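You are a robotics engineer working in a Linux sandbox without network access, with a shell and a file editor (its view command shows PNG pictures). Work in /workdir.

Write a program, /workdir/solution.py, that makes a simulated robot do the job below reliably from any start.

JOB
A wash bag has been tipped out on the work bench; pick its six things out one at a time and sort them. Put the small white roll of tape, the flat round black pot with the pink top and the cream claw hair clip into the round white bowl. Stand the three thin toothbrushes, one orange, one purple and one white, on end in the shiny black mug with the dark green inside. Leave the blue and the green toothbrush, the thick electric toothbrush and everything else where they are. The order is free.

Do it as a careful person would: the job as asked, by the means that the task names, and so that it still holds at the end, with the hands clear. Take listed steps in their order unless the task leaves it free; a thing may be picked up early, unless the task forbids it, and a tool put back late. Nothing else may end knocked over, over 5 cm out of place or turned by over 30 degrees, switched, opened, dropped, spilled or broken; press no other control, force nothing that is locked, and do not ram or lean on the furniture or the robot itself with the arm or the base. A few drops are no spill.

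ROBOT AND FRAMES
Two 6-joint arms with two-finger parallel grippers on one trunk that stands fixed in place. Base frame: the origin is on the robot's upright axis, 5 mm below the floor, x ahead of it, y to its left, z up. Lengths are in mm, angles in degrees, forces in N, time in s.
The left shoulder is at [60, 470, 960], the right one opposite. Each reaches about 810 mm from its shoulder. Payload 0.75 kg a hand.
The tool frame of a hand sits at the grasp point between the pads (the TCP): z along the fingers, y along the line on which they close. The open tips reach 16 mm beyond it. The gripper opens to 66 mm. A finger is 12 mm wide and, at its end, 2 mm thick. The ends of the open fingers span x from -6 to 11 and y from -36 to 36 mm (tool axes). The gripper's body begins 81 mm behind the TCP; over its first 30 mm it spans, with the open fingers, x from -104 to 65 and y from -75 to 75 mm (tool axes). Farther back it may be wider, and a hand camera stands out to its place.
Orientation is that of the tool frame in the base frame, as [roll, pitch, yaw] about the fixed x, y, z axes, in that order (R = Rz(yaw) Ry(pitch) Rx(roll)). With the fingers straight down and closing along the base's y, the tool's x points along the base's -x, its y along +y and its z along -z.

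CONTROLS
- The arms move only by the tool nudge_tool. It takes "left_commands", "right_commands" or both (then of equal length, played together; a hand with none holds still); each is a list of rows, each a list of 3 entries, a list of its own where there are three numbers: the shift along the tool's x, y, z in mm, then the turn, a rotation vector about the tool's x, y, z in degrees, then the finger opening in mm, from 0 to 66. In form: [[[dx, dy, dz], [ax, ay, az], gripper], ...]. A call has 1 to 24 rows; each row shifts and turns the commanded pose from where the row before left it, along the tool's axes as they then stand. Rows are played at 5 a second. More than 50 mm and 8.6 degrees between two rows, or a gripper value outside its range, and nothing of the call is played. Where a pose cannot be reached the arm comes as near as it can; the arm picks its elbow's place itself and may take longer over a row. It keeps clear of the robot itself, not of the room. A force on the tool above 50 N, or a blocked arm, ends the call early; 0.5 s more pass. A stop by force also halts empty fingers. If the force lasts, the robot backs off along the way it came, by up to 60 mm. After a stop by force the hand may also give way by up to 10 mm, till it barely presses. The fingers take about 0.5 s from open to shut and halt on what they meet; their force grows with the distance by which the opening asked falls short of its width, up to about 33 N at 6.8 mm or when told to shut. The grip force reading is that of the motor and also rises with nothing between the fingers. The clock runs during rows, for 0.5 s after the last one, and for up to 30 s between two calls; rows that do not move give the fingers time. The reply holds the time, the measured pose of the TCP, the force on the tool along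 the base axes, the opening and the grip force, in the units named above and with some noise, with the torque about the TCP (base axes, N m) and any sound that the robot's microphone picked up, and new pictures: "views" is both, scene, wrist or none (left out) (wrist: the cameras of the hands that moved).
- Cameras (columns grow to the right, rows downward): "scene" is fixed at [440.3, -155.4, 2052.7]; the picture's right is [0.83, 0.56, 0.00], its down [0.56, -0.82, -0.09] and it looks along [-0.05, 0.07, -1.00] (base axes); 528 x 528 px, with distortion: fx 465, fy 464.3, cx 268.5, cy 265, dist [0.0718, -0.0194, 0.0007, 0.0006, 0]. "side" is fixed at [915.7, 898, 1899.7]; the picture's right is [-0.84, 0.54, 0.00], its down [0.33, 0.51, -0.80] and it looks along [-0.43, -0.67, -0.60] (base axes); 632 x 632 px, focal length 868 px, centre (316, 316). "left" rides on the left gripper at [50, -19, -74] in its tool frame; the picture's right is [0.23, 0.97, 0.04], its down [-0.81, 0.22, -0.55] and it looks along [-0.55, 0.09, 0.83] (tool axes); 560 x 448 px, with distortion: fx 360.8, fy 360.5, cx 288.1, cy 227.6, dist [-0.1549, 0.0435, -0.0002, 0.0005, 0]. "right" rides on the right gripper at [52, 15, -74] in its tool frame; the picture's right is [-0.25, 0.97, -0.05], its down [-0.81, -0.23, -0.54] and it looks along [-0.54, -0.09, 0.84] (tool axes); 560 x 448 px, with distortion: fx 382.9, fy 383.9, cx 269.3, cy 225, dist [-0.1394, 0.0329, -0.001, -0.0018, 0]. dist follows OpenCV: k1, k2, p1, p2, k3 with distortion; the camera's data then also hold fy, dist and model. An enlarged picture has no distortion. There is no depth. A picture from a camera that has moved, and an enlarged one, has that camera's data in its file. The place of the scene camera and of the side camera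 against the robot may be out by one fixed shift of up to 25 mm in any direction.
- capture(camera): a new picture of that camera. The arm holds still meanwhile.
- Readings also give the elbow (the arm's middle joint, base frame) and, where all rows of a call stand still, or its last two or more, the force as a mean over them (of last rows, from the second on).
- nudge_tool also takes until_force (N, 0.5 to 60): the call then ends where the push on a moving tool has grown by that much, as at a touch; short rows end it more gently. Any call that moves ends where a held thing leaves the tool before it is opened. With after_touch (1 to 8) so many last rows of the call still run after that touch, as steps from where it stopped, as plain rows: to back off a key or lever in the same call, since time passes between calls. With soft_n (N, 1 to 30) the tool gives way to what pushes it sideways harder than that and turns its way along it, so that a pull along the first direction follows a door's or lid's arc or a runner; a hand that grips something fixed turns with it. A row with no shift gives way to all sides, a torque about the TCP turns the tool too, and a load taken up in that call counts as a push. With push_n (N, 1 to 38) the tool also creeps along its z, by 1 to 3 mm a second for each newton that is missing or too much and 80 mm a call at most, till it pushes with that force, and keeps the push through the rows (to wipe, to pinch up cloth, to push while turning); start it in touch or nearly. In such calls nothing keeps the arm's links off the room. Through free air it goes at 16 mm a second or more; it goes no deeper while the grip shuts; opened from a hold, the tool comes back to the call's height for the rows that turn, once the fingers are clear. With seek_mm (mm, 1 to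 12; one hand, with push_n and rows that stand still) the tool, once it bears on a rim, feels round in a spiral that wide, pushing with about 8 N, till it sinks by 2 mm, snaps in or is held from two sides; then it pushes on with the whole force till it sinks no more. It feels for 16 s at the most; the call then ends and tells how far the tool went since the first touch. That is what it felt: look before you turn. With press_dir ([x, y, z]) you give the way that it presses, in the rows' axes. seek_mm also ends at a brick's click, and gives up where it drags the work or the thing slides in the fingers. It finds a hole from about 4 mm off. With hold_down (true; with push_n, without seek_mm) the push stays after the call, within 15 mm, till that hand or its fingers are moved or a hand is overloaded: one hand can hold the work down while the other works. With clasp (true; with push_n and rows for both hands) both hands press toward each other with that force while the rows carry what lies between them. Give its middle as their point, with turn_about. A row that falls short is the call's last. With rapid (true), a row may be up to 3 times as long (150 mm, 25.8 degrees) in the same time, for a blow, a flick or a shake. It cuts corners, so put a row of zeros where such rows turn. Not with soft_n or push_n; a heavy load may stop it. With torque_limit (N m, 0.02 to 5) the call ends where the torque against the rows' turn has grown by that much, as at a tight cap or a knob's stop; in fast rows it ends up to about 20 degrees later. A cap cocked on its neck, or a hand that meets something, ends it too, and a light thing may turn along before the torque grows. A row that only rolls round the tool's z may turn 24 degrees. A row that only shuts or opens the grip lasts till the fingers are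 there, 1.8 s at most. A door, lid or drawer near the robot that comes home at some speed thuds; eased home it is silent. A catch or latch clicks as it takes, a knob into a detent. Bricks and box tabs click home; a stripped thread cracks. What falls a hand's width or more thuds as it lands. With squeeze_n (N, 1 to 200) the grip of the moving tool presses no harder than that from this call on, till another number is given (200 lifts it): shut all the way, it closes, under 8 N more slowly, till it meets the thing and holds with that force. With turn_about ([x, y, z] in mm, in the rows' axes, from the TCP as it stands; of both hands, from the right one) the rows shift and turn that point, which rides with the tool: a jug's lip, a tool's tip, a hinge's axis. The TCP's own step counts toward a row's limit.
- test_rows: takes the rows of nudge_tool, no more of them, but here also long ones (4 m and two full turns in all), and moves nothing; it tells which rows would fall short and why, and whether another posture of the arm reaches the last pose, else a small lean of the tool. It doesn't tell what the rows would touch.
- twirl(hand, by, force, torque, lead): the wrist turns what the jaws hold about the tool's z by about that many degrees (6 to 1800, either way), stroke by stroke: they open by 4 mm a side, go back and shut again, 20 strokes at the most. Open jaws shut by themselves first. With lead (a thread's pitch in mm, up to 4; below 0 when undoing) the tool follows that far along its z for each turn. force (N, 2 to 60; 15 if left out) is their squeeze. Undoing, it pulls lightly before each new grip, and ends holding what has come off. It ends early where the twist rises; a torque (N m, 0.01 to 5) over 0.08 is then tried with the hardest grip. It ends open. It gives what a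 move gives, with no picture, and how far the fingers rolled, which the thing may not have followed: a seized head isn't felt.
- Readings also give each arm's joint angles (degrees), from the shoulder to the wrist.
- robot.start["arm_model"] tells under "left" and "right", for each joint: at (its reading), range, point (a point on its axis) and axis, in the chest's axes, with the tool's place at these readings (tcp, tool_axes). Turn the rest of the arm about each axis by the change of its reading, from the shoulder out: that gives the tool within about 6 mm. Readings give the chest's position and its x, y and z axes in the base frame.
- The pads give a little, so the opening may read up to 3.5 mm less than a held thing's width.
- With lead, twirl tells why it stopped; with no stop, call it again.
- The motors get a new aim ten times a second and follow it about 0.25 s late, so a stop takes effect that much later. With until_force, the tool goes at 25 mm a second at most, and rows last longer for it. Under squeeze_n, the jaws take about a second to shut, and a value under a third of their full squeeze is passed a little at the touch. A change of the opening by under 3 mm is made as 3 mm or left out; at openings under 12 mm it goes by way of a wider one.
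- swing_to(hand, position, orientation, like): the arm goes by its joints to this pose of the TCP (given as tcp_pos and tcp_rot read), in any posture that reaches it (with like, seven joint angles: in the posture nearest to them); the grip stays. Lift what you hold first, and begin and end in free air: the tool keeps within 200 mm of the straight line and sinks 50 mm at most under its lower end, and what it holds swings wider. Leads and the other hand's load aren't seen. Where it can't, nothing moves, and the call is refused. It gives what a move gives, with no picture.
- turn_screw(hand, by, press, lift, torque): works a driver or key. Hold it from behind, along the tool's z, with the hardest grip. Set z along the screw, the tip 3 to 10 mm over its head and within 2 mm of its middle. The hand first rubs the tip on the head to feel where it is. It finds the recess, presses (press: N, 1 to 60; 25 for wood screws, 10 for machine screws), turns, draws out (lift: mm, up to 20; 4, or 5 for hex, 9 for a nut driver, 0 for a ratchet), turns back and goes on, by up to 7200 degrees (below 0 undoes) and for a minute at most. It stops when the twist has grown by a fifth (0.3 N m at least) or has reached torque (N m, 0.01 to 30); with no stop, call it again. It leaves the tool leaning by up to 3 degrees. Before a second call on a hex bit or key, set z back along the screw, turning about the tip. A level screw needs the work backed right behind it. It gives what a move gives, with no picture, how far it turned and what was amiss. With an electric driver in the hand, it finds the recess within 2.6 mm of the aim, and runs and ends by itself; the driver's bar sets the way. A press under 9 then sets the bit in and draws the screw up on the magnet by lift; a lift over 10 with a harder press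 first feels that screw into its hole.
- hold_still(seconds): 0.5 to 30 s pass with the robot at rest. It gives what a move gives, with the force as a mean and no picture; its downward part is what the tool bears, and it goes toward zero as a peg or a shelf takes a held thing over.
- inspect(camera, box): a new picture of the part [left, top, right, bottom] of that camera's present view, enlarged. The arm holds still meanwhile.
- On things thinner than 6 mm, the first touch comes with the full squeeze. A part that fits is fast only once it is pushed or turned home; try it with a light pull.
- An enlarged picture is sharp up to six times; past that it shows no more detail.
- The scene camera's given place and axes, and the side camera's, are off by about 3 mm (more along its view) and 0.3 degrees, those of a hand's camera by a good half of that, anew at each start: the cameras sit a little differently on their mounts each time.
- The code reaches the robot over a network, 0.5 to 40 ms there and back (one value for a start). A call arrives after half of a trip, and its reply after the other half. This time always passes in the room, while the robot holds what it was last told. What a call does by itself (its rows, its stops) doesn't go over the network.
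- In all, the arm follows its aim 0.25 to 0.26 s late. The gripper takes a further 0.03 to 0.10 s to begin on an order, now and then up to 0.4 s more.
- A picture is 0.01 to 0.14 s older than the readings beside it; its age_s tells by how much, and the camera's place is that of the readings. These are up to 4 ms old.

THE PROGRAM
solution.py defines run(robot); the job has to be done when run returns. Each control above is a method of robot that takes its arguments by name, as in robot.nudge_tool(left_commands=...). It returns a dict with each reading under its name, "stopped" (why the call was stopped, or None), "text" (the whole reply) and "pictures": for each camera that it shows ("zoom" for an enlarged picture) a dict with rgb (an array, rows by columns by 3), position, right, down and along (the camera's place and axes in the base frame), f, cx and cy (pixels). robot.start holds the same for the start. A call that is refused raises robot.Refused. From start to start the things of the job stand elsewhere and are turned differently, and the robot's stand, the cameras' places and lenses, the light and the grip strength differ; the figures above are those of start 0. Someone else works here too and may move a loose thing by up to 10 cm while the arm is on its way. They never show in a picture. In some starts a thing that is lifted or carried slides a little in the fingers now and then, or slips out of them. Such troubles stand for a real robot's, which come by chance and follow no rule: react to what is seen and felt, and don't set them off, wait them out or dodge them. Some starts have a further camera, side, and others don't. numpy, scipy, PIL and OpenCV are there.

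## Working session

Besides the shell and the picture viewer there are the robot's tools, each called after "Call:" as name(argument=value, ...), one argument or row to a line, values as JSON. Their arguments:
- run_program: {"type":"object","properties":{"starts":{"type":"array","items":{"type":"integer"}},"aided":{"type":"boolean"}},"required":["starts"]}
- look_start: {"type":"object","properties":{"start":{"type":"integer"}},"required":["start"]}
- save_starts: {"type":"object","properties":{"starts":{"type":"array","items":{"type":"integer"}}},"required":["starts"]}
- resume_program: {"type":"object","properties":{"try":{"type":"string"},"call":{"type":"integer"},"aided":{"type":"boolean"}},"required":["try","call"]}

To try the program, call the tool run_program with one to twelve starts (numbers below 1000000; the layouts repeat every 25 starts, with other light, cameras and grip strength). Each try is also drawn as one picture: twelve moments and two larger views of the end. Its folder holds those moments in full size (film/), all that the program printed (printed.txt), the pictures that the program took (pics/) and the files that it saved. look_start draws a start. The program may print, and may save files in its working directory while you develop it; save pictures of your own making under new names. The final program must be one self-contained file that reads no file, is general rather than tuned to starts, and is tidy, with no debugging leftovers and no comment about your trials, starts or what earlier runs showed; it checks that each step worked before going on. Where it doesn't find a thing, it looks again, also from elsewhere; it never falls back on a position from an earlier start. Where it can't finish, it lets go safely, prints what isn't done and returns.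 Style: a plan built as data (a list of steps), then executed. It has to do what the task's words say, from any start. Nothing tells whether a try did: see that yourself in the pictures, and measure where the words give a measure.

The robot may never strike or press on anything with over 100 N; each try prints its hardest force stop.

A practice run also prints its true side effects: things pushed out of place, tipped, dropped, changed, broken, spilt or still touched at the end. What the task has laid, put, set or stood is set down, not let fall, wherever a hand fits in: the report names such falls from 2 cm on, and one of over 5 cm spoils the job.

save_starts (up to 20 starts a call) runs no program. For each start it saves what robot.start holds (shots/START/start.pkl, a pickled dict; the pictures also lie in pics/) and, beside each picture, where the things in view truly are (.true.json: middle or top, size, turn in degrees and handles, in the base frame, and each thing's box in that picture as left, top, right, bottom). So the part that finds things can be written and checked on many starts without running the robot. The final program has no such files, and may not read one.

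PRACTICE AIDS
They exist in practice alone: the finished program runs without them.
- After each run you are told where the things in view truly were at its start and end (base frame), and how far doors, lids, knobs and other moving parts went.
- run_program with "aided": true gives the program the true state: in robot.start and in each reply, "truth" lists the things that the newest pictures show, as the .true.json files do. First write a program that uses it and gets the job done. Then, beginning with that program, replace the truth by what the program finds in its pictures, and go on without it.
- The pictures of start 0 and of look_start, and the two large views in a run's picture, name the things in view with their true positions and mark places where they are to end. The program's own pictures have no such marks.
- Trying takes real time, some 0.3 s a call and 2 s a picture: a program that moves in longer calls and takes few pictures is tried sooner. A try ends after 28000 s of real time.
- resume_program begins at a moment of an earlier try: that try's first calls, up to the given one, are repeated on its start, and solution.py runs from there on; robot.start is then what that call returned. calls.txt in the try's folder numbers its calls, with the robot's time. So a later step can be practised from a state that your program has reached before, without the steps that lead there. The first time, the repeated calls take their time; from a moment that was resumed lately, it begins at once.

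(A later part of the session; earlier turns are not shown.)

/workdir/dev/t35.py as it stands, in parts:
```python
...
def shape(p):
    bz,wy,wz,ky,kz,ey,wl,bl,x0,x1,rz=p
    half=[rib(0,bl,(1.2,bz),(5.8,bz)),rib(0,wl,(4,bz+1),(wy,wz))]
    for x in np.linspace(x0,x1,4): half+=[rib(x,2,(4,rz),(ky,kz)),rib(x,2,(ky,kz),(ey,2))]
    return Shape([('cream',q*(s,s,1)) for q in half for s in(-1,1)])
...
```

Call:
run_program(
  starts=[616,617,618,619,620,621,622,623],
)

```text
start 616: the program ran to its end; ended at 425 s after 304 calls; force stops 0; side effects: none; picture: runs/031_start616/film.png
truly, at the start (base frame, mm): tape roll middle [496.0, -105.0, 926.0], turned 87.0 degrees; washing bowl middle [492.0, 242.0, 940.0], turned -169.0 degrees; gel pot middle [380.0, -18.0, 917.0], turned -24.0 degrees; hair clip middle [388.0, -178.0, 929.0], turned 163.0 degrees; toothbrush middle [553.0, -136.0, 916.0], turned 91.0 degrees; tooth mug middle [442.0, -387.0, 960.0], turned 137.0 degrees; toothbrush middle [510.0, -122.0, 916.0], turned 87.0 degrees; toothbrush middle [476.0, -119.0, 916.0], turned 87.0 degrees; fifth hair clip jaw middle [394.0, -164.0, 928.0], turned to -0.0 degrees (shut 0.0, open 45.0); cleaning cloth middle [476.0, 479.0, 911.0], its own corners [[571.0, 406.0, 911.0], [548.0, 569.0, 911.0], [385.0, 549.0, 911.0], [408.0, 386.0, 912.0]], 100% lying open; folded glasses middle [529.0, 663.0, 930.0], turned -102.0 degrees; water jug middle [676.0, 475.0, 971.0], turned 124.0 degrees
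truly, at the end (base frame, mm): tape roll middle [507.0, 207.0, 921.0], turned -112.0 degrees; washing bowl middle [499.0, 229.0, 940.0], turned -167.0 degrees; gel pot middle [502.0, 204.0, 939.0], turned -117.0 degrees; hair clip middle [498.0, 255.0, 937.0], turned -176.0 degrees; toothbrush middle [463.0, -383.0, 995.0], turned 35.0 degrees; tooth mug middle [442.0, -387.0, 960.0], turned 137.0 degrees; toothbrush middle [419.0, -392.0, 992.0], turned -152.0 degrees; toothbrush middle [449.0, -363.0, 996.0], turned 111.0 degrees; cleaning cloth middle [476.0, 479.0, 911.0], its own corners [[571.0, 406.0, 911.0], [548.0, 569.0, 911.0], [385.0, 549.0, 911.0], [408.0, 386.0, 912.0]], 100% lying open; second monday morning lid middle [372.0, -860.0, 929.0], turned to -0.0 degrees (shut 0.0, open 115.0); tablet middle [572.0, -645.0, 915.0], turned -111.0 degrees; tablet middle [585.0, -613.0, 915.0], turned -111.0 degrees; second tuesday morning lid middle [373.0, -887.0, 929.0], turned to -0.0 degrees (shut 0.0, open 115.0); tablet middle [597.0, -582.0, 915.0], turned -111.0 degrees; tablet dish middle [601.0, -620.0, 914.0], turned -111.0 degrees; second wednesday morning lid middle [374.0, -915.0, 929.0], turned to -0.0 degrees (shut 0.0, open 115.0)
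truly, parts that move: fifth hair clip jaw turns from 0 (shut) to 45 (open) degrees: -0 at the start, -0 to 41.3 on the way, -0 at the end; second monday morning lid turns from 0 (shut) to 115 (open) degrees: -0 at the start, -0 to -0 on the way, -0 at the end; second tuesday morning lid turns from 0 (shut) to 115 (open) degrees: -0 at the start, -0 to -0 on the way, -0 at the end; second wednesday morning lid turns from 0 (shut) to 115 (open) degrees: -0 at the start, -0 to -0 on the way, -0 at the end; battery tester slider slides from 0 (shut) to 15 (open) mm: -0 at the start, -0 to -0 on the way, -0 at the end; pill crusher lever turns from -75 (shut) to 0 (open) degrees: -75 at the start, -75 to -75 on the way, -75 at the end

start 617: the program ran to its end; ended at 287 s after 175 calls; force stops 0; side effects: none; picture: runs/031_start617/film.png
truly, at the start (base frame, mm): tape roll middle [438.0, 44.0, 836.0], turned 93.0 degrees; washing bowl middle [386.0, 251.0, 848.0], turned 47.0 degrees; gel pot middle [339.0, 46.0, 828.0], turned -175.0 degrees; hair clip middle [378.0, -57.0, 838.0], turned -85.0 degrees; toothbrush middle [515.0, -21.0, 827.0], turned 108.0 degrees; tooth mug middle [396.0, -186.0, 868.0], turned -37.0 degrees; toothbrush middle [464.0, 17.0, 827.0], turned 97.0 degrees; toothbrush middle [421.0, 16.0, 827.0], turned 88.0 degrees; fifth hair clip jaw middle [365.0, -57.0, 838.0], turned to -0.0 degrees (shut 0.0, open 45.0); pill crusher lever middle [577.0, -217.0, 912.0], turned to -75.0 degrees (shut -75.0, open 0.0); rechargeable battery middle [513.0, 124.0, 830.0], turned -56.0 degrees; saline bottle cap middle [641.0, -122.0, 921.0], turned -135.0 degrees; rechargeable battery middle [536.0, 140.0, 830.0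], turned -56.0 degrees; battery tray middle [547.0, 148.0, 827.0], turned -56.0 degrees; rechargeable battery middle [560.0, 156.0, 830.0], turned -56.0 degrees; pill crusher middle [584.0, -253.0, 840.0], turned 11.0 degrees
truly, at the end (base frame, mm): tape roll middle [387.0, 265.0, 831.0], turned -87.0 degrees; washing bowl middle [386.0, 251.0, 848.0], turned 47.0 degrees; gel pot middle [385.0, 248.0, 847.0], turned 177.0 degrees; hair clip middle [355.0, 224.0, 862.0], turned 128.0 degrees; toothbrush middle [416.0, -174.0, 903.0], turned 21.0 degrees; tooth mug middle [396.0, -186.0, 868.0], turned -37.0 degrees; toothbrush middle [383.0, -202.0, 900.0], turned -94.0 degrees; toothbrush middle [415.0, -192.0, 899.0], turned 6.0 degrees; cleaning cloth middle [368.0, 571.0, 823.0], its own corners [[460.0, 514.0, 823.0], [426.0, 659.0, 823.0], [280.0, 627.0, 823.0], [314.0, 481.0, 824.0]], 100% lying open; second monday morning lid middle [393.0, -652.0, 839.0], turned to -0.0 degrees (shut 0.0, open 115.0); second tuesday morning lid middle [396.0, -677.0, 839.0], turned to -0.0 degrees (shut 0.0, open 115.0); second wednesday morning lid middle [399.0, -702.0, 839.0], turned to -0.0 degrees (shut 0.0, open 115.0); second thursday morning lid middle [402.0, -726.0, 839.0], turned to -0.0 degrees (shut 0.0, open 115.0); folded glasses middle [400.0, 742.0, 840.0], turned -97.0 degrees; morning pill organiser middle [405.0, -726.0, 829.0], turned -83.0 degrees; second friday morning lid middle [405.0, -751.0, 839.0], turned to -0.0 degrees (shut 0.0, open 115.0)
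truly, parts that move: fifth hair clip jaw turns from 0 (shut) to 45 (open) degrees: -0 at the start, -0 to -0 on the way, -0 at the end; pill crusher lever turns from -75 (shut) to 0 (open) degrees: -75 at the start, -75 to -75 on the way, -75 at the end; second monday morning lid turns from 0 (shut) to 115 (open) degrees: -0 at the start, -0 to -0 on the way, -0 at the end; second tuesday morning lid turns from 0 (shut) to 115 (open) degrees: -0 at the start, -0 to -0 on the way, -0 at the end; second wednesday morning lid turns from 0 (shut) to 115 (open) degrees: -0 at the start, -0 to -0 on the way, -0 at the end; second thursday morning lid turns from 0 (shut) to 115 (open) degrees: -0 at the start, -0 to -0 on the way, -0 at the end; second friday morning lid turns from 0 (shut) to 115 (open) degrees: -0 at the start, -0 to -0 on the way, -0 at the end; battery tester slider slides from 0 (shut) to 13 (open) mm: -0 at the start, -0 to -0 on the way, -0 at the end

start 618: the program ran to its end; ended at 372 s after 273 calls; force stops 0; side effects: none; picture: runs/031_start618/film.png
truly, at the start (base frame, mm): tape roll middle [454.0, -17.0, 911.0], turned 96.0 degrees; washing bowl middle [434.0, 210.0, 923.0], turned -53.0 degrees; gel pot middle [342.0, -6.0, 902.0], turned -141.0 degrees; hair clip middle [338.0, -159.0, 913.0], turned -122.0 degrees; toothbrush middle [528.0, -86.0, 901.0], turned -69.0 degrees; tooth mug middle [542.0, -391.0, 946.0], turned 110.0 degrees; toothbrush middle [468.0, -49.0, 901.0], turned 98.0 degrees; toothbrush middle [431.0, -47.0, 901.0], turned 93.0 degrees; fifth hair clip jaw middle [327.0, -150.0, 912.0], turned to -0.0 degrees (shut 0.0, open 45.0); cleaning cloth middle [346.0, 557.0,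 897.0], its own corners [[450.0, 500.0, 897.0], [404.0, 657.0, 897.0], [245.0, 613.0, 896.0], [292.0, 456.0, 897.0]], 100% lying open; saline bottle cap middle [624.0, -156.0, 1005.0], turned -118.0 degrees; water jug middle [577.0, 528.0, 956.0], turned 102.0 degrees; folded glasses middle [371.0, 747.0, 915.0], turned -94.0 degrees; saline bottle middle [624.0, -156.0, 952.0], turned -118.0 degrees; comb middle [564.0, 340.0, 896.0], turned -75.0 degrees; scarf ring middle [529.0, 714.0, 902.0], turned 96.0 degrees
truly, at the end (base frame, mm): tape roll middle [427.0, 220.0, 906.0], turned -52.0 degrees; washing bowl middle [431.0, 212.0, 923.0], turned -53.0 degrees; gel pot middle [430.0, 212.0, 923.0], turned -112.0 degrees; hair clip middle [450.0, 197.0, 951.0], turned -151.0 degrees; toothbrush middle [519.0, -398.0, 981.0], turned -125.0 degrees; tooth mug middle [541.0, -390.0, 946.0], turned 110.0 degrees; toothbrush middle [526.0, -406.0, 976.0], turned -121.0 degrees; toothbrush middle [566.0, -395.0, 981.0], turned 24.0 degrees; cleaning cloth middle [346.0, 557.0, 897.0], its own corners [[450.0, 500.0, 897.0], [404.0, 657.0, 897.0], [245.0, 613.0, 896.0], [292.0, 456.0, 897.0]], 100% lying open; folded glasses middle [371.0, 747.0, 915.0], turned -94.0 degrees; second monday morning lid middle [444.0, -783.0, 915.0], turned to -0.0 degrees (shut 0.0, open 115.0); water jug middle [577.0, 528.0, 956.0], turned 102.0 degrees; second tuesday morning lid middle [449.0, -810.0, 915.0], turned to -0.0 degrees (shut 0.0, open 115.0); scarf ring middle [529.0, 714.0, 902.0], turned 96.0 degrees; second wednesday morning lid middle [454.0, -837.0, 915.0], turned to -0.0 degrees (shut 0.0, open 115.0); trinket dish middle [547.0, 767.0, 903.0], turned -84.0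 degrees
truly, parts that move: fifth hair clip jaw turns from 0 (shut) to 45 (open) degrees: -0 at the start, -0 to -0 on the way, -0 at the end; battery tester slider slides from 0 (shut) to 15 (open) mm: -0 at the start, -0 to -0 on the way, -0 at the end; second monday morning lid turns from 0 (shut) to 115 (open) degrees: -0 at the start, -0 to -0 on the way, -0 at the end; second tuesday morning lid turns from 0 (shut) to 115 (open) degrees: -0 at the start, -0 to -0 on the way, -0 at the end; second wednesday morning lid turns from 0 (shut) to 115 (open) degrees: -0 at the start, -0 to -0 on the way, -0 at the end; second thursday morning lid turns from 0 (shut) to 115 (open) degrees: -0 at the start, -0 to -0 on the way, -0 at the end; pill crusher lever turns from -75 (shut) to 0 (open) degrees: -75 at the start, -75 to -75 on the way, -75 at the end
the mug is no longer where it was

start 619: the program ran to its end; ended at 319 s after 227 calls; force stops 0; side effects: none; picture: runs/031_start619/film.png
truly, at the start (base frame, mm): tape roll middle [505.0, -97.0, 856.0], turned 89.0 degrees; washing bowl middle [519.0, 129.0, 867.0], turned 155.0 degrees; gel pot middle [419.0, -15.0, 847.0], turned 67.0 degrees; hair clip middle [435.0, -190.0, 857.0], turned 85.0 degrees; toothbrush middle [542.0, -204.0, 846.0], turned 76.0 degrees; tooth mug middle [446.0, -394.0, 887.0], turned -7.0 degrees; toothbrush middle [517.0, -111.0, 846.0], turned 80.0 degrees; toothbrush middle [481.0, -120.0, 846.0], turned 83.0 degrees; cleaning cloth middle [520.0, 446.0, 842.0], its own corners [[603.0, 373.0, 842.0], [593.0, 524.0, 842.0], [441.0, 517.0, 842.0], [452.0, 365.0, 842.0]], 100% lying open; fifth hair clip jaw middle [447.0, -193.0,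 857.0], turned to -0.0 degrees (shut 0.0, open 45.0); folded glasses middle [581.0, 612.0, 859.0], turned -106.0 degrees; pill crusher lever middle [553.0, -372.0, 932.0], turned to -75.0 degrees (shut -75.0, open 0.0); saline bottle cap middle [611.0, -296.0, 946.0], turned -131.0 degrees; saline bottle middle [611.0, -296.0, 895.0], turned -131.0 degrees; scarf ring middle [717.0, 547.0, 847.0], turned 84.0 degrees; pill crusher middle [570.0, -405.0, 859.0], turned 27.0 degrees
truly, at the end (base frame, mm): tape roll middle [517.0, 111.0, 851.0], turned -88.0 degrees; washing bowl middle [518.0, 128.0, 867.0], turned 155.0 degrees; gel pot middle [517.0, 119.0, 867.0], turned 6.0 degrees; hair clip middle [500.0, 101.0, 890.0], turned -129.0 degrees; toothbrush middle [471.0, -395.0, 922.0], turned -45.0 degrees; tooth mug middle [446.0, -394.0, 887.0], turned -7.0 degrees; toothbrush middle [441.0, -415.0, 919.0], turned -79.0 degrees; toothbrush middle [453.0, -419.0, 921.0], turned -75.0 degrees; pill crusher lever middle [553.0, -372.0, 932.0], turned to -75.0 degrees (shut -75.0, open 0.0); cleaning cloth middle [520.0, 446.0, 842.0], its own corners [[603.0, 373.0, 842.0], [593.0, 524.0, 842.0], [441.0, 517.0, 842.0], [452.0, 365.0, 842.0]], 100% lying open; tablet middle [561.0, -545.0, 846.0], turned -84.0 degrees; morning pill organiser middle [339.0, -858.0, 848.0], turned -92.0 degrees; tablet middle [565.0, -577.0, 846.0], turned -84.0 degrees; folded glasses middle [581.0, 612.0, 859.0], turned -106.0 degrees; tablet middle [568.0, -609.0, 846.0], turned -84.0 degrees
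truly, parts that move: fifth hair clip jaw turns from 0 (shut) to 45 (open) degrees: -0 at the start, -0 to -0 on the way, -0 at the end; pill crusher lever turns from -75 (shut) to 0 (open) degrees: -75 at the start, -75 to -75 on the way, -75 at the end; battery tester slider slides from 0 (shut) to 14 (open) mm: -0 at the start, -0 to -0 on the way, -0 at the end; dental drawer slides from 0 (shut) to 319 (open) mm: 0 at the start, 0 to 0 on the way, 0 at the end; second monday morning lid turns from 0 (shut) to 115 (open) degrees: -0 at the start, -0 to -0 on the way, -0 at the end; second tuesday morning lid turns from 0 (shut) to 115 (open) degrees: -0 at the start, -0 to -0 on the way, -0 at the end; second wednesday morning lid turns from 0 (shut) to 115 (open) degrees: -0 at the start, -0 to -0 on the way, -0 at the end

start 620: the program ran to its end; ended at 297 s after 233 calls; force stops 0; side effects: none; picture: runs/031_start620/film.png
truly, at the start (base frame, mm): tape roll middle [407.0, -122.0, 834.0], turned 89.0 degrees; washing bowl middle [421.0, 53.0, 850.0], turned -7.0 degrees; gel pot middle [354.0, -87.0, 830.0], turned 86.0 degrees; hair clip middle [324.0, -206.0, 840.0], turned 152.0 degrees; toothbrush middle [463.0, -148.0, 829.0], turned 81.0 degrees; tooth mug middle [456.0, -361.0, 870.0], turned 67.0 degrees; toothbrush middle [504.0, -167.0, 829.0], turned 84.0 degrees; toothbrush middle [424.0, -152.0, 829.0], turned 86.0 degrees; fifth hair clip jaw middle [332.0, -195.0, 840.0], turned to -0.0 degrees (shut 0.0, open 45.0); cleaning cloth middle [415.0, 406.0, 824.0], its own corners [[501.0, 338.0, 824.0], [483.0, 488.0, 824.0], [333.0, 472.0, 824.0], [352.0, 322.0, 825.0]], 100% lying open; folded glasses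 middle [466.0, 575.0, 841.0], turned -103.0 degrees; pill crusher lever middle [598.0, -395.0, 914.0], turned to -75.0 degrees (shut -75.0, open 0.0); saline bottle cap middle [633.0, -313.0, 923.0], turned -116.0 degrees; water jug middle [583.0, 321.0, 879.0], turned 112.0 degrees; scarf ring middle [602.0, 521.0, 829.0], turned 87.0 degrees
truly, at the end (base frame, mm): tape roll middle [431.0, 71.0, 833.0], turned -39.0 degrees; washing bowl middle [421.0, 53.0, 850.0], turned -7.0 degrees; gel pot middle [410.0, 37.0, 842.0], turned -11.0 degrees; hair clip middle [459.0, 52.0, 855.0], turned -98.0 degrees; toothbrush middle [438.0, -379.0, 904.0], turned -93.0 degrees; tooth mug middle [456.0, -361.0, 870.0], turned 67.0 degrees; toothbrush middle [473.0, -380.0, 906.0], turned -65.0 degrees; toothbrush middle [451.0, -379.0, 900.0], turned -94.0 degrees; folded glasses middle [466.0, 575.0, 841.0], turned -103.0 degrees; cleaning cloth middle [415.0, 406.0, 824.0], its own corners [[501.0, 338.0, 824.0], [483.0, 488.0, 824.0], [333.0, 472.0, 824.0], [352.0, 322.0, 825.0]], 100% lying open; second monday morning lid middle [306.0, -819.0, 842.0], turned to -0.0 degrees (shut 0.0, open 115.0); tablet middle [503.0, -574.0, 828.0], turned -84.0 degrees; tablet middle [506.0, -604.0, 828.0], turned -84.0 degrees; tablet middle [509.0, -634.0, 828.0], turned -84.0 degrees; second tuesday morning lid middle [306.0, -845.0, 842.0], turned to -0.0 degrees (shut 0.0, open 115.0); tablet dish middle [522.0, -602.0, 827.0], turned -84.0 degrees
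truly, parts that move: fifth hair clip jaw turns from 0 (shut) to 45 (open) degrees: -0 at the start, -0 to 32.8 on the way, -0 at the end; pill crusher lever turns from -75 (shut) to 0 (open) degrees: -75 at the start, -75 to -75 on the way, -75 at the end; second monday morning lid turns from 0 (shut) to 115 (open) degrees: -0 at the start, -0 to -0 on the way, -0 at the end; second tuesday morning lid turns from 0 (shut) to 115 (open) degrees: -0 at the start, -0 to -0 on the way, -0 at the end; battery tester slider slides from 0 (shut) to 13 (open) mm: -0 at the start, -0 to -0 on the way, -0 at the end; nebuliser power switch turns from -11 (shut) to 11 (open) degrees: -11 at the start, -11 to -11 on the way, -11 at the end

start 621: the program ran to its end; ended at 394 s after 283 calls; force stops 0; side effects: tooth mug was pushed out of place; picture: runs/031_start621/film.png
truly, at the start (base frame, mm): tape roll middle [466.0, -37.0, 912.0], turned 92.0 degrees; washing bowl middle [383.0, 155.0, 927.0], turned -82.0 degrees; gel pot middle [333.0, -34.0, 904.0], turned 19.0 degrees; hair clip middle [366.0, -210.0, 915.0], turned 146.0 degrees; toothbrush middle [513.0, -64.0, 902.0], turned 88.0 degrees; tooth mug middle [521.0, -298.0, 946.0], turned 80.0 degrees; toothbrush middle [479.0, -52.0, 902.0], turned 88.0 degrees; toothbrush middle [443.0, -66.0, 902.0], turned 94.0 degrees; cleaning cloth middle [403.0, 538.0, 897.0], its own corners [[502.0, 474.0, 897.0], [469.0, 632.0, 897.0], [310.0, 602.0, 897.0], [343.0, 443.0, 898.0]], 100% lying open; fifth hair clip jaw middle [377.0, -199.0, 915.0], turned to -0.0 degrees (shut 0.0, open 45.0); folded glasses middle [443.0, 723.0, 915.0], turned -98.0 degrees; comb middle [575.0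, 339.0, 896.0], turned -116.0 degrees; water jug middle [653.0, 559.0, 957.0], turned 85.0 degrees; scarf ring middle [596.0, 671.0, 902.0], turned 92.0 degrees; battery drawer middle [473.0, 572.0, 757.0], slid to 0.0 (shut 0.0, open 340.0)
truly, at the end (base frame, mm): tape roll middle [358.0, 153.0, 907.0], turned -57.0 degrees; washing bowl middle [383.0, 154.0, 927.0], turned -82.0 degrees; gel pot middle [404.0, 147.0, 916.0], turned 49.0 degrees; hair clip middle [351.0, 143.0, 938.0], turned 53.0 degrees; toothbrush middle [447.0, -254.0, 981.0], turned 104.0 degrees; tooth mug middle [439.0, -277.0, 946.0], turned 89.0 degrees; toothbrush middle [424.0, -261.0, 979.0], turned 107.0 degrees; toothbrush middle [438.0, -255.0, 976.0], turned 108.0 degrees; cleaning cloth middle [403.0, 538.0, 897.0], its own corners [[502.0, 474.0, 897.0], [469.0, 632.0, 897.0], [310.0, 602.0, 897.0], [343.0, 443.0, 898.0]], 100% lying open; second monday morning lid middle [393.0, -782.0, 916.0], turned to -0.0 degrees (shut 0.0, open 115.0); second tuesday morning lid middle [396.0, -811.0, 916.0], turned to -0.0 degrees (shut 0.0, open 115.0); second wednesday morning lid middle [398.0, -839.0, 916.0], turned to -0.0 degrees (shut 0.0, open 115.0); second thursday morning lid middle [401.0, -868.0, 916.0], turned to -0.0 degrees (shut 0.0, open 115.0); tablet middle [579.0, -510.0, 901.0], turned -79.0 degrees; tablet middle [585.0, -540.0, 901.0], turned -79.0 degrees; tablet middle [591.0, -571.0, 901.0], turned -79.0 degrees
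truly, parts that move: fifth hair clip jaw turns from 0 (shut) to 45 (open) degrees: -0 at the start, -0 to 45 on the way, -0 at the end; battery drawer slides from 0 (shut) to 340 (open) mm: 0 at the start, 0 to 0 on the way, 0 at the end; second monday morning lid turns from 0 (shut) to 115 (open) degrees: -0 at the start, -0 to -0 on the way, -0 at the end; second tuesday morning lid turns from 0 (shut) to 115 (open) degrees: -0 at the start, -0 to -0 on the way, -0 at the end; second wednesday morning lid turns from 0 (shut) to 115 (open) degrees: -0 at the start, -0 to -0 on the way, -0 at the end; second thursday morning lid turns from 0 (shut) to 115 (open) degrees: -0 at the start, -0 to -0 on the way, -0 at the end; battery tester slider slides from 0 (shut) to 14 (open) mm: -0 at the start, -0 to -0 on the way, -0 at the end; pill crusher lever turns from -75 (shut) to 0 (open) degrees: -75 at the start, -75 to -75 on the way, -75 at the end
the mug is no longer where it was

start 622: the program ran to its end; ended at 286 s after 192 calls; force stops 0; side effects: none; picture: runs/031_start622/film.png
truly, at the start (base frame, mm): tape roll middle [450.0, -125.0, 917.0], turned 84.0 degrees; washing bowl middle [402.0, 150.0, 931.0], turned 178.0 degrees; gel pot middle [359.0, -46.0, 909.0], turned 26.0 degrees; hair clip middle [358.0, -324.0, 920.0], turned 53.0 degrees; toothbrush middle [498.0, -158.0, 907.0], turned 81.0 degrees; tooth mug middle [460.0, -481.0, 952.0], turned 118.0 degrees; toothbrush middle [465.0, -157.0, 907.0], turned 83.0 degrees; toothbrush middle [435.0, -141.0, 907.0], turned 84.0 degrees; fifth hair clip jaw middle [368.0, -335.0, 919.0], turned to -0.0 degrees (shut 0.0, open 45.0); cleaning cloth middle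 [461.0, 459.0, 903.0], its own corners [[552.0, 382.0, 903.0], [539.0, 545.0, 903.0], [375.0, 535.0, 902.0], [388.0, 371.0, 903.0]], 100% lying open; saline bottle cap middle [590.0, -255.0, 1002.0], turned -88.0 degrees; folded glasses middle [524.0, 640.0, 921.0], turned -106.0 degrees; saline bottle middle [590.0, -255.0, 953.0], turned -88.0 degrees; pill crusher lever middle [589.0, -412.0, 1000.0], turned to -75.0 degrees (shut -75.0, open 0.0); water jug middle [650.0, 450.0, 963.0], turned 58.0 degrees; battery tester slider middle [620.0, -169.0, 929.0], slid to -0.0 (shut 0.0, open 15.0)
truly, at the end (base frame, mm): tape roll middle [400.0, 167.0, 912.0], turned -115.0 degrees; washing bowl middle [402.0, 154.0, 931.0], turned 179.0 degrees; gel pot middle [403.0, 173.0, 930.0], turned 145.0 degrees; hair clip middle [404.0, 124.0, 938.0], turned -98.0 degrees; toothbrush middle [484.0, -489.0, 988.0], turned 22.0 degrees; tooth mug middle [460.0, -481.0, 952.0], turned 118.0 degrees; toothbrush middle [436.0, -481.0, 983.0], turned -163.0 degrees; toothbrush middle [468.0, -459.0, 986.0], turned 100.0 degrees; cleaning cloth middle [461.0, 459.0, 903.0], its own corners [[552.0, 382.0, 903.0], [539.0, 545.0, 903.0], [375.0, 535.0, 902.0], [388.0, 371.0, 903.0]], 100% lying open; tablet middle [494.0, -615.0, 907.0], turned -101.0 degrees; tablet middle [488.0, -646.0, 907.0], turned -101.0 degrees; tablet middle [482.0, -677.0, 907.0], turned -101.0 degrees; folded glasses middle [524.0, 640.0, 921.0], turned -106.0 degrees; tablet dish middle [507.0, -649.0, 906.0], turned -101.0 degrees; tablet middle [531.0, -622.0, 907.0], turned -101.0 degrees; tablet middle [525.0, -653.0, 907.0], turned -101.0 degrees
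truly, parts that move: fifth hair clip jaw turns from 0 (shut) to 45 (open) degrees: -0 at the start, -0 to -0 on the way, -0 at the end; pill crusher lever turns from -75 (shut) to 0 (open) degrees: -75 at the start, -75 to -75 on the way, -75 at the end; battery tester slider slides from 0 (shut) to 15 (open) mm: -0 at the start, -0 to -0 on the way, -0 at the end; dental drawer slides from 0 (shut) to 345 (open) mm: 0 at the start, 0 to 0 on the way, 0 at the end; tablet drawer slides from 0 (shut) to 345 (open) mm: 0 at the start, 0 to 0 on the way, 0 at the end

start 623: the program ran to its end; ended at 381 s after 282 calls; force stops 0; side effects: none; picture: runs/031_start623/film.png
truly, at the start (base frame, mm): tape roll middle [519.0, -117.0, 917.0], turned 117.0 degrees; washing bowl middle [445.0, 109.0, 939.0], turned -51.0 degrees; gel pot middle [455.0, -131.0, 917.0], turned -171.0 degrees; hair clip middle [372.0, -154.0, 928.0], turned 175.0 degrees; toothbrush middle [549.0, -151.0, 916.0], turned 80.0 degrees; tooth mug middle [496.0, -384.0, 961.0], turned -164.0 degrees; toothbrush middle [598.0, -167.0, 916.0], turned -87.0 degrees; toothbrush middle [495.0, -163.0, 916.0], turned 94.0 degrees; fifth hair clip jaw middle [375.0, -140.0, 928.0], turned to -0.0 degrees (shut 0.0, open 45.0); cleaning cloth middle [465.0, 461.0, 912.0], its own corners [[564.0, 392.0, 912.0], [535.0, 555.0, 912.0], [371.0, 528.0, 912.0], [401.0, 365.0, 912.0]], 100% lying open; folded glasses middle [511.0, 649.0, 930.0], turned -100.0 degrees
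truly, at the end (base frame, mm): tape roll middle [432.0, 126.0, 921.0], turned -19.0 degrees; washing bowl middle [446.0, 112.0, 939.0], turned -52.0 degrees; gel pot middle [468.0, 114.0, 932.0], turned -103.0 degrees; hair clip middle [422.0, 92.0, 945.0], turned 70.0 degrees; toothbrush middle [520.0, -364.0, 1003.0], turned 59.0 degrees; tooth mug middle [496.0, -383.0, 961.0], turned -164.0 degrees; toothbrush middle [503.0, -357.0, 1000.0], turned 71.0 degrees; toothbrush middle [479.0, -369.0, 996.0], turned 118.0 degrees; cleaning cloth middle [465.0, 461.0, 912.0], its own corners [[564.0, 392.0, 912.0], [535.0, 555.0, 912.0], [371.0, 528.0, 912.0], [401.0, 365.0, 912.0]], 100% lying open; folded glasses middle [511.0, 649.0, 930.0], turned -100.0 degrees
truly, parts that move: fifth hair clip jaw turns from 0 (shut) to 45 (open) degrees: -0 at the start, -0 to -0 on the way, -0 at the end; battery tester slider slides from 0 (shut) to 15 (open) mm: -0 at the start, -0 to -0 on the way, -0 at the end; pill crusher lever turns from -75 (shut) to 0 (open) degrees: -75 at the start, -75 to -75 on the way, -75 at the end
```

```bash
cd /workdir; ls runs/031_start621 runs/031_start621/film; cat runs/031_start621/printed.txt; ls runs/031_start621/pics | grep png | tr '\n' ' '; cut -c1-150 runs/031_start621/calls.txt | head -20; cat dev/raw.py
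```

```text
runs/031_start621:
calls.txt
film
film.png
pics
printed.txt
solution.py

runs/031_start621/film:
00_0s.png
01_21s.png
02_63s.png
03_83s.png
04_103s.png
05_121s.png
06_155s.png
07_194s.png
08_230s.png
09_277s.png
10_348s.png
11_394s.png
the mug is no longer where it was
000_left.png 000_right.png 000_scene.png 000_side.png 003_zoom.png 004_zoom.png 005_zoom.png 006_zoom.png 007_zoom.png 008_zoom.png 009_zoom.png 010_zoom.png 013_left.png 015_left.png 018_left.png 020_left.png 025_right.png 027_right.png 030_right.png 032_right.png 038_left.png 048_zoom.png 049_left.png 062_zoom.png 063_zoom.png 064_zoom.png 065_zoom.png 066_zoom.png 067_zoom.png 068_zoom.png 069_zoom.png 072_left.png 083_zoom.png 084_left.png 098_zoom.png 099_zoom.png 100_zoom.png 101_zoom.png 102_zoom.png 103_zoom.png 104_zoom.png 105_zoom.png 109_right.png 119_zoom.png 120_right.png 133_zoom.png 134_zoom.png 135_zoom.png 136_zoom.png 137_zoom.png 138_zoom.png 139_zoom.png 140_zoom.png 143_right.png 154_zoom.png 155_right.png 168_zoom.png 169_zoom.png 170_zoom.png 171_zoom.png 172_zoom.png 173_zoom.png 174_zoom.png 175_zoom.png 177_right.png 185_zoom.png 186_right.png 197_zoom.png 198_zoom.png 199_zoom.png 200_zoom.png 201_zoom.png 202_zoom.png 203_zoom.png 204_zoom.png 207_right.png 222_zoom.png 223_zoom.png 224_zoom.png 225_zoom.png 226_zoom.png 227_zoom.png 228_zoom.png 229_zoom.png 232_right.png 240_zoom.png 241_right.png 252_zoom.png 253_zoom.png 254_zoom.png 255_zoom.png 256_zoom.png 257_zoom.png 258_zoom.png 259_zoom.png 262_right.png 281_zoom.png 282_zoom.png 283_zoom.png 284_zoom.png 285_zoom.png 286_zoom.png 287_zoom.png 288_zoom.png 290_right.png 299_zoom.png 300_right.png 311_zoom.png 312_zoom.png 313_zoom.png 314_zoom.png 315_zoom.png 316_zoom.png 317_zoom.png 318_zoom.png 1 1.4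 s nudge_tool
2 4.7 s nudge_tool
3 4.7 s inspect
4 4.7 s inspect
5 4.8 s inspect
6 4.8 s inspect
7 4.8 s inspect
8 4.8 s inspect
9 4.9 s inspect
10 4.9 s inspect
11 8.6 s nudge_tool
12 9.4 s nudge_tool
13 10.7 s nudge_tool
14 11.4 s nudge_tool
15 15.4 s nudge_tool
16 16.1 s nudge_tool
17 17.4 s nudge_tool
18 18.1 s nudge_tool
19 20.9 s nudge_tool
20 30.2 s nudge_tool
# helpers for runs without log.pkl: pictures from pics/
exec(open('/workdir/dev/common.py').read())
def rawpic(f):
    d=json.load(open(f[:-4]+'.json')); d['rgb']=cv2.imread(f)[...,::-1].copy(); return Picture.of(d)
def rawsurveys(run):
    fs=sorted(glob.glob(f'/workdir/runs/{run}/pics/*_zoom.png')); out=[]; last=-5
    for f in fs:
        n=int(f.split('/')[-1].split('_')[0])
        if n!=last+1: out.append([])
        out[-1].append(f); last=n
    return [g for g in out if len(g)>2]
```

View /workdir/runs/031_start621/film.png

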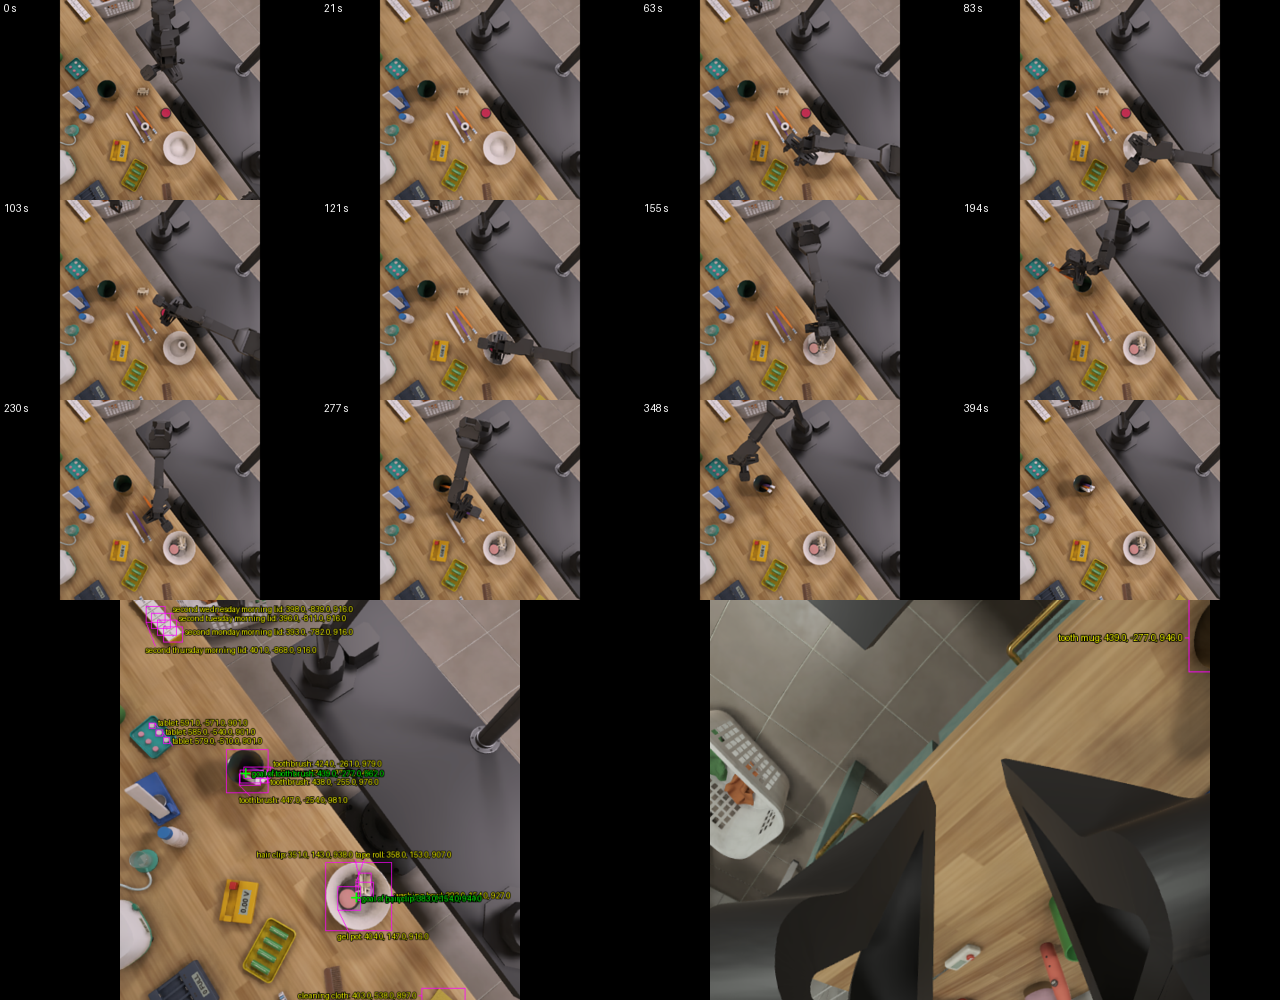

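```bash
cd /workdir && sed -n 150,200p runs/031_start621/calls.txt | tr '\n' ';'; python - <<'E'
import cv2,numpy as np
r='/workdir/runs/031_start621/'
ims=[cv2.imread(r+f) for f in ['pics/177_right.png','pics/185_zoom.png','pics/186_right.png','film/07_194s.png','pics/207_right.png','film/08_230s.png']]
ims=[cv2.resize(i,(int(i.shape[1]*450/i.shape[0]),450)) for i in ims]
ims=[np.pad(i,((0,0),(0,570-i.shape[1]),(0,0))) for i in ims]
cv2.imwrite('/tmp/a.png',np.vstack([np.hstack(ims[:3]),np.hstack(ims[3:])]))
E
grep -il "no longer where" runs/*/printed.txt
```

```text
150 218.2 s inspect;151 227.0 s nudge_tool;152 227.7 s nudge_tool;153 229.2 s nudge_tool;154 229.9 s nudge_tool;155 230.7 s nudge_tool;156 231.8 s nudge_tool;157 233.5 s nudge_tool;158 238.2 s nudge_tool;159 238.2 s inspect;160 238.9 s nudge_tool;161 239.9 s nudge_tool;162 240.9 s nudge_tool;163 242.0 s nudge_tool;164 243.2 s nudge_tool;165 243.9 s nudge_tool;166 244.6 s nudge_tool;167 245.7 s nudge_tool;168 247.7 s nudge_tool;169 253.1 s nudge_tool;170 253.1 s inspect;171 253.1 s inspect;172 253.2 s inspect;173 253.2 s inspect;174 253.2 s inspect;175 253.2 s inspect;176 253.2 s inspect;177 253.3 s inspect;178 262.9 s nudge_tool;179 263.6 s nudge_tool;180 265.1 s nudge_tool;181 265.9 s nudge_tool;182 266.8 s nudge_tool;183 267.9 s nudge_tool;184 269.8 s nudge_tool;185 272.9 s nudge_tool;186 273.8 s nudge_tool;187 274.7 s nudge_tool;188 275.4 s nudge_tool;189 276.2 s nudge_tool;190 277.5 s nudge_tool;191 279.8 s nudge_tool;192 285.2 s nudge_tool;193 285.3 s inspect;194 285.3 s inspect;195 285.3 s inspect;196 285.3 s inspect;197 285.4 s inspect;198 285.4 s inspect;199 285.4 s inspect;200 285.4 s inspect;runs/008_start0/printed.txt
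runs/008_start7/printed.txt
runs/008_start8/printed.txt
runs/009_start7/printed.txt
runs/010_start10/printed.txt
runs/010_start12/printed.txt
runs/010_start15/printed.txt
runs/010_start20/printed.txt
runs/010_start21/printed.txt
runs/010_start22/printed.txt
runs/012_start20/printed.txt
runs/013_start105/printed.txt
runs/013_start108/printed.txt
runs/014_start207/printed.txt
runs/014_start211/printed.txt
runs/016_start104/printed.txt
runs/016_start214/printed.txt
runs/016_start223/printed.txt
runs/017_start101/printed.txt
runs/017_start214/printed.txt
runs/018_start312/printed.txt
runs/018_start323/printed.txt
runs/020_start403/printed.txt
runs/020_start406/printed.txt
runs/020_start407/printed.txt
runs/023_start1026/printed.txt
runs/023_start1037/printed.txt
runs/023_start31/printed.txt
runs/025_start1008/printed.txt
runs/025_start1026/printed.txt
runs/027_start500/printed.txt
runs/027_start509/printed.txt
runs/027_start513/printed.txt
runs/027_start514/printed.txt
runs/028_start509/printed.txt
runs/029_start207/printed.txt
runs/030_start1022/printed.txt
runs/031_start618/printed.txt
runs/031_start621/printed.txt
  File "<stdin>", line 5, in <module>
    pad_width = _as_pairs(pad_width, array.ndim, as_index=True)
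    raise ValueError("index can't contain negative values")
ValueError: index can't contain negative values
```

View /tmp/a.png

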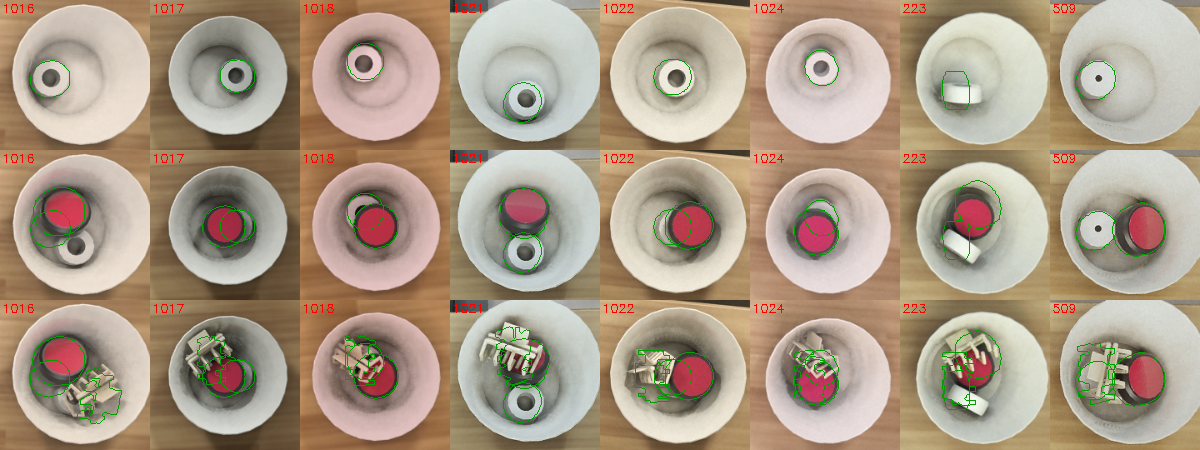

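```bash
cd /workdir && python - <<'E'
import cv2,numpy as np
r='/workdir/runs/031_start621/'
ims=[cv2.imread(r+f) for f in ['pics/177_right.png','pics/185_zoom.png','pics/186_right.png','film/07_194s.png','pics/207_right.png','film/08_230s.png']]
def fit(i):
    s=min(560/i.shape[1],450/i.shape[0]); i=cv2.resize(i,None,fx=s,fy=s)
    return np.pad(i,((0,452-i.shape[0]),(0,562-i.shape[1]),(0,0)))
ims=[fit(i) for i in ims]
cv2.imwrite('/tmp/b621.png',np.vstack([np.hstack(ims[:3]),np.hstack(ims[3:])]))
E
sed -n 118,150p runs/031_start621/calls.txt | tr '\n' ';'
```

```text
118 170.1 s inspect;119 170.1 s inspect;120 180.6 s nudge_tool;121 181.3 s nudge_tool;122 182.8 s nudge_tool;123 183.5 s nudge_tool;124 184.2 s nudge_tool;125 185.0 s nudge_tool;126 185.7 s nudge_tool;127 186.8 s nudge_tool;128 188.8 s nudge_tool;129 194.2 s nudge_tool;130 196.2 s nudge_tool;131 196.2 s inspect;132 196.9 s nudge_tool;133 197.9 s nudge_tool;134 203.5 s nudge_tool;135 206.5 s nudge_tool;136 207.4 s nudge_tool;137 208.3 s nudge_tool;138 209.1 s nudge_tool;139 209.9 s nudge_tool;140 211.0 s nudge_tool;141 213.4 s nudge_tool;142 218.0 s nudge_tool;143 218.0 s inspect;144 218.1 s inspect;145 218.1 s inspect;146 218.1 s inspect;147 218.1 s inspect;148 218.2 s inspect;149 218.2 s inspect;150 218.2 s inspect;
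```

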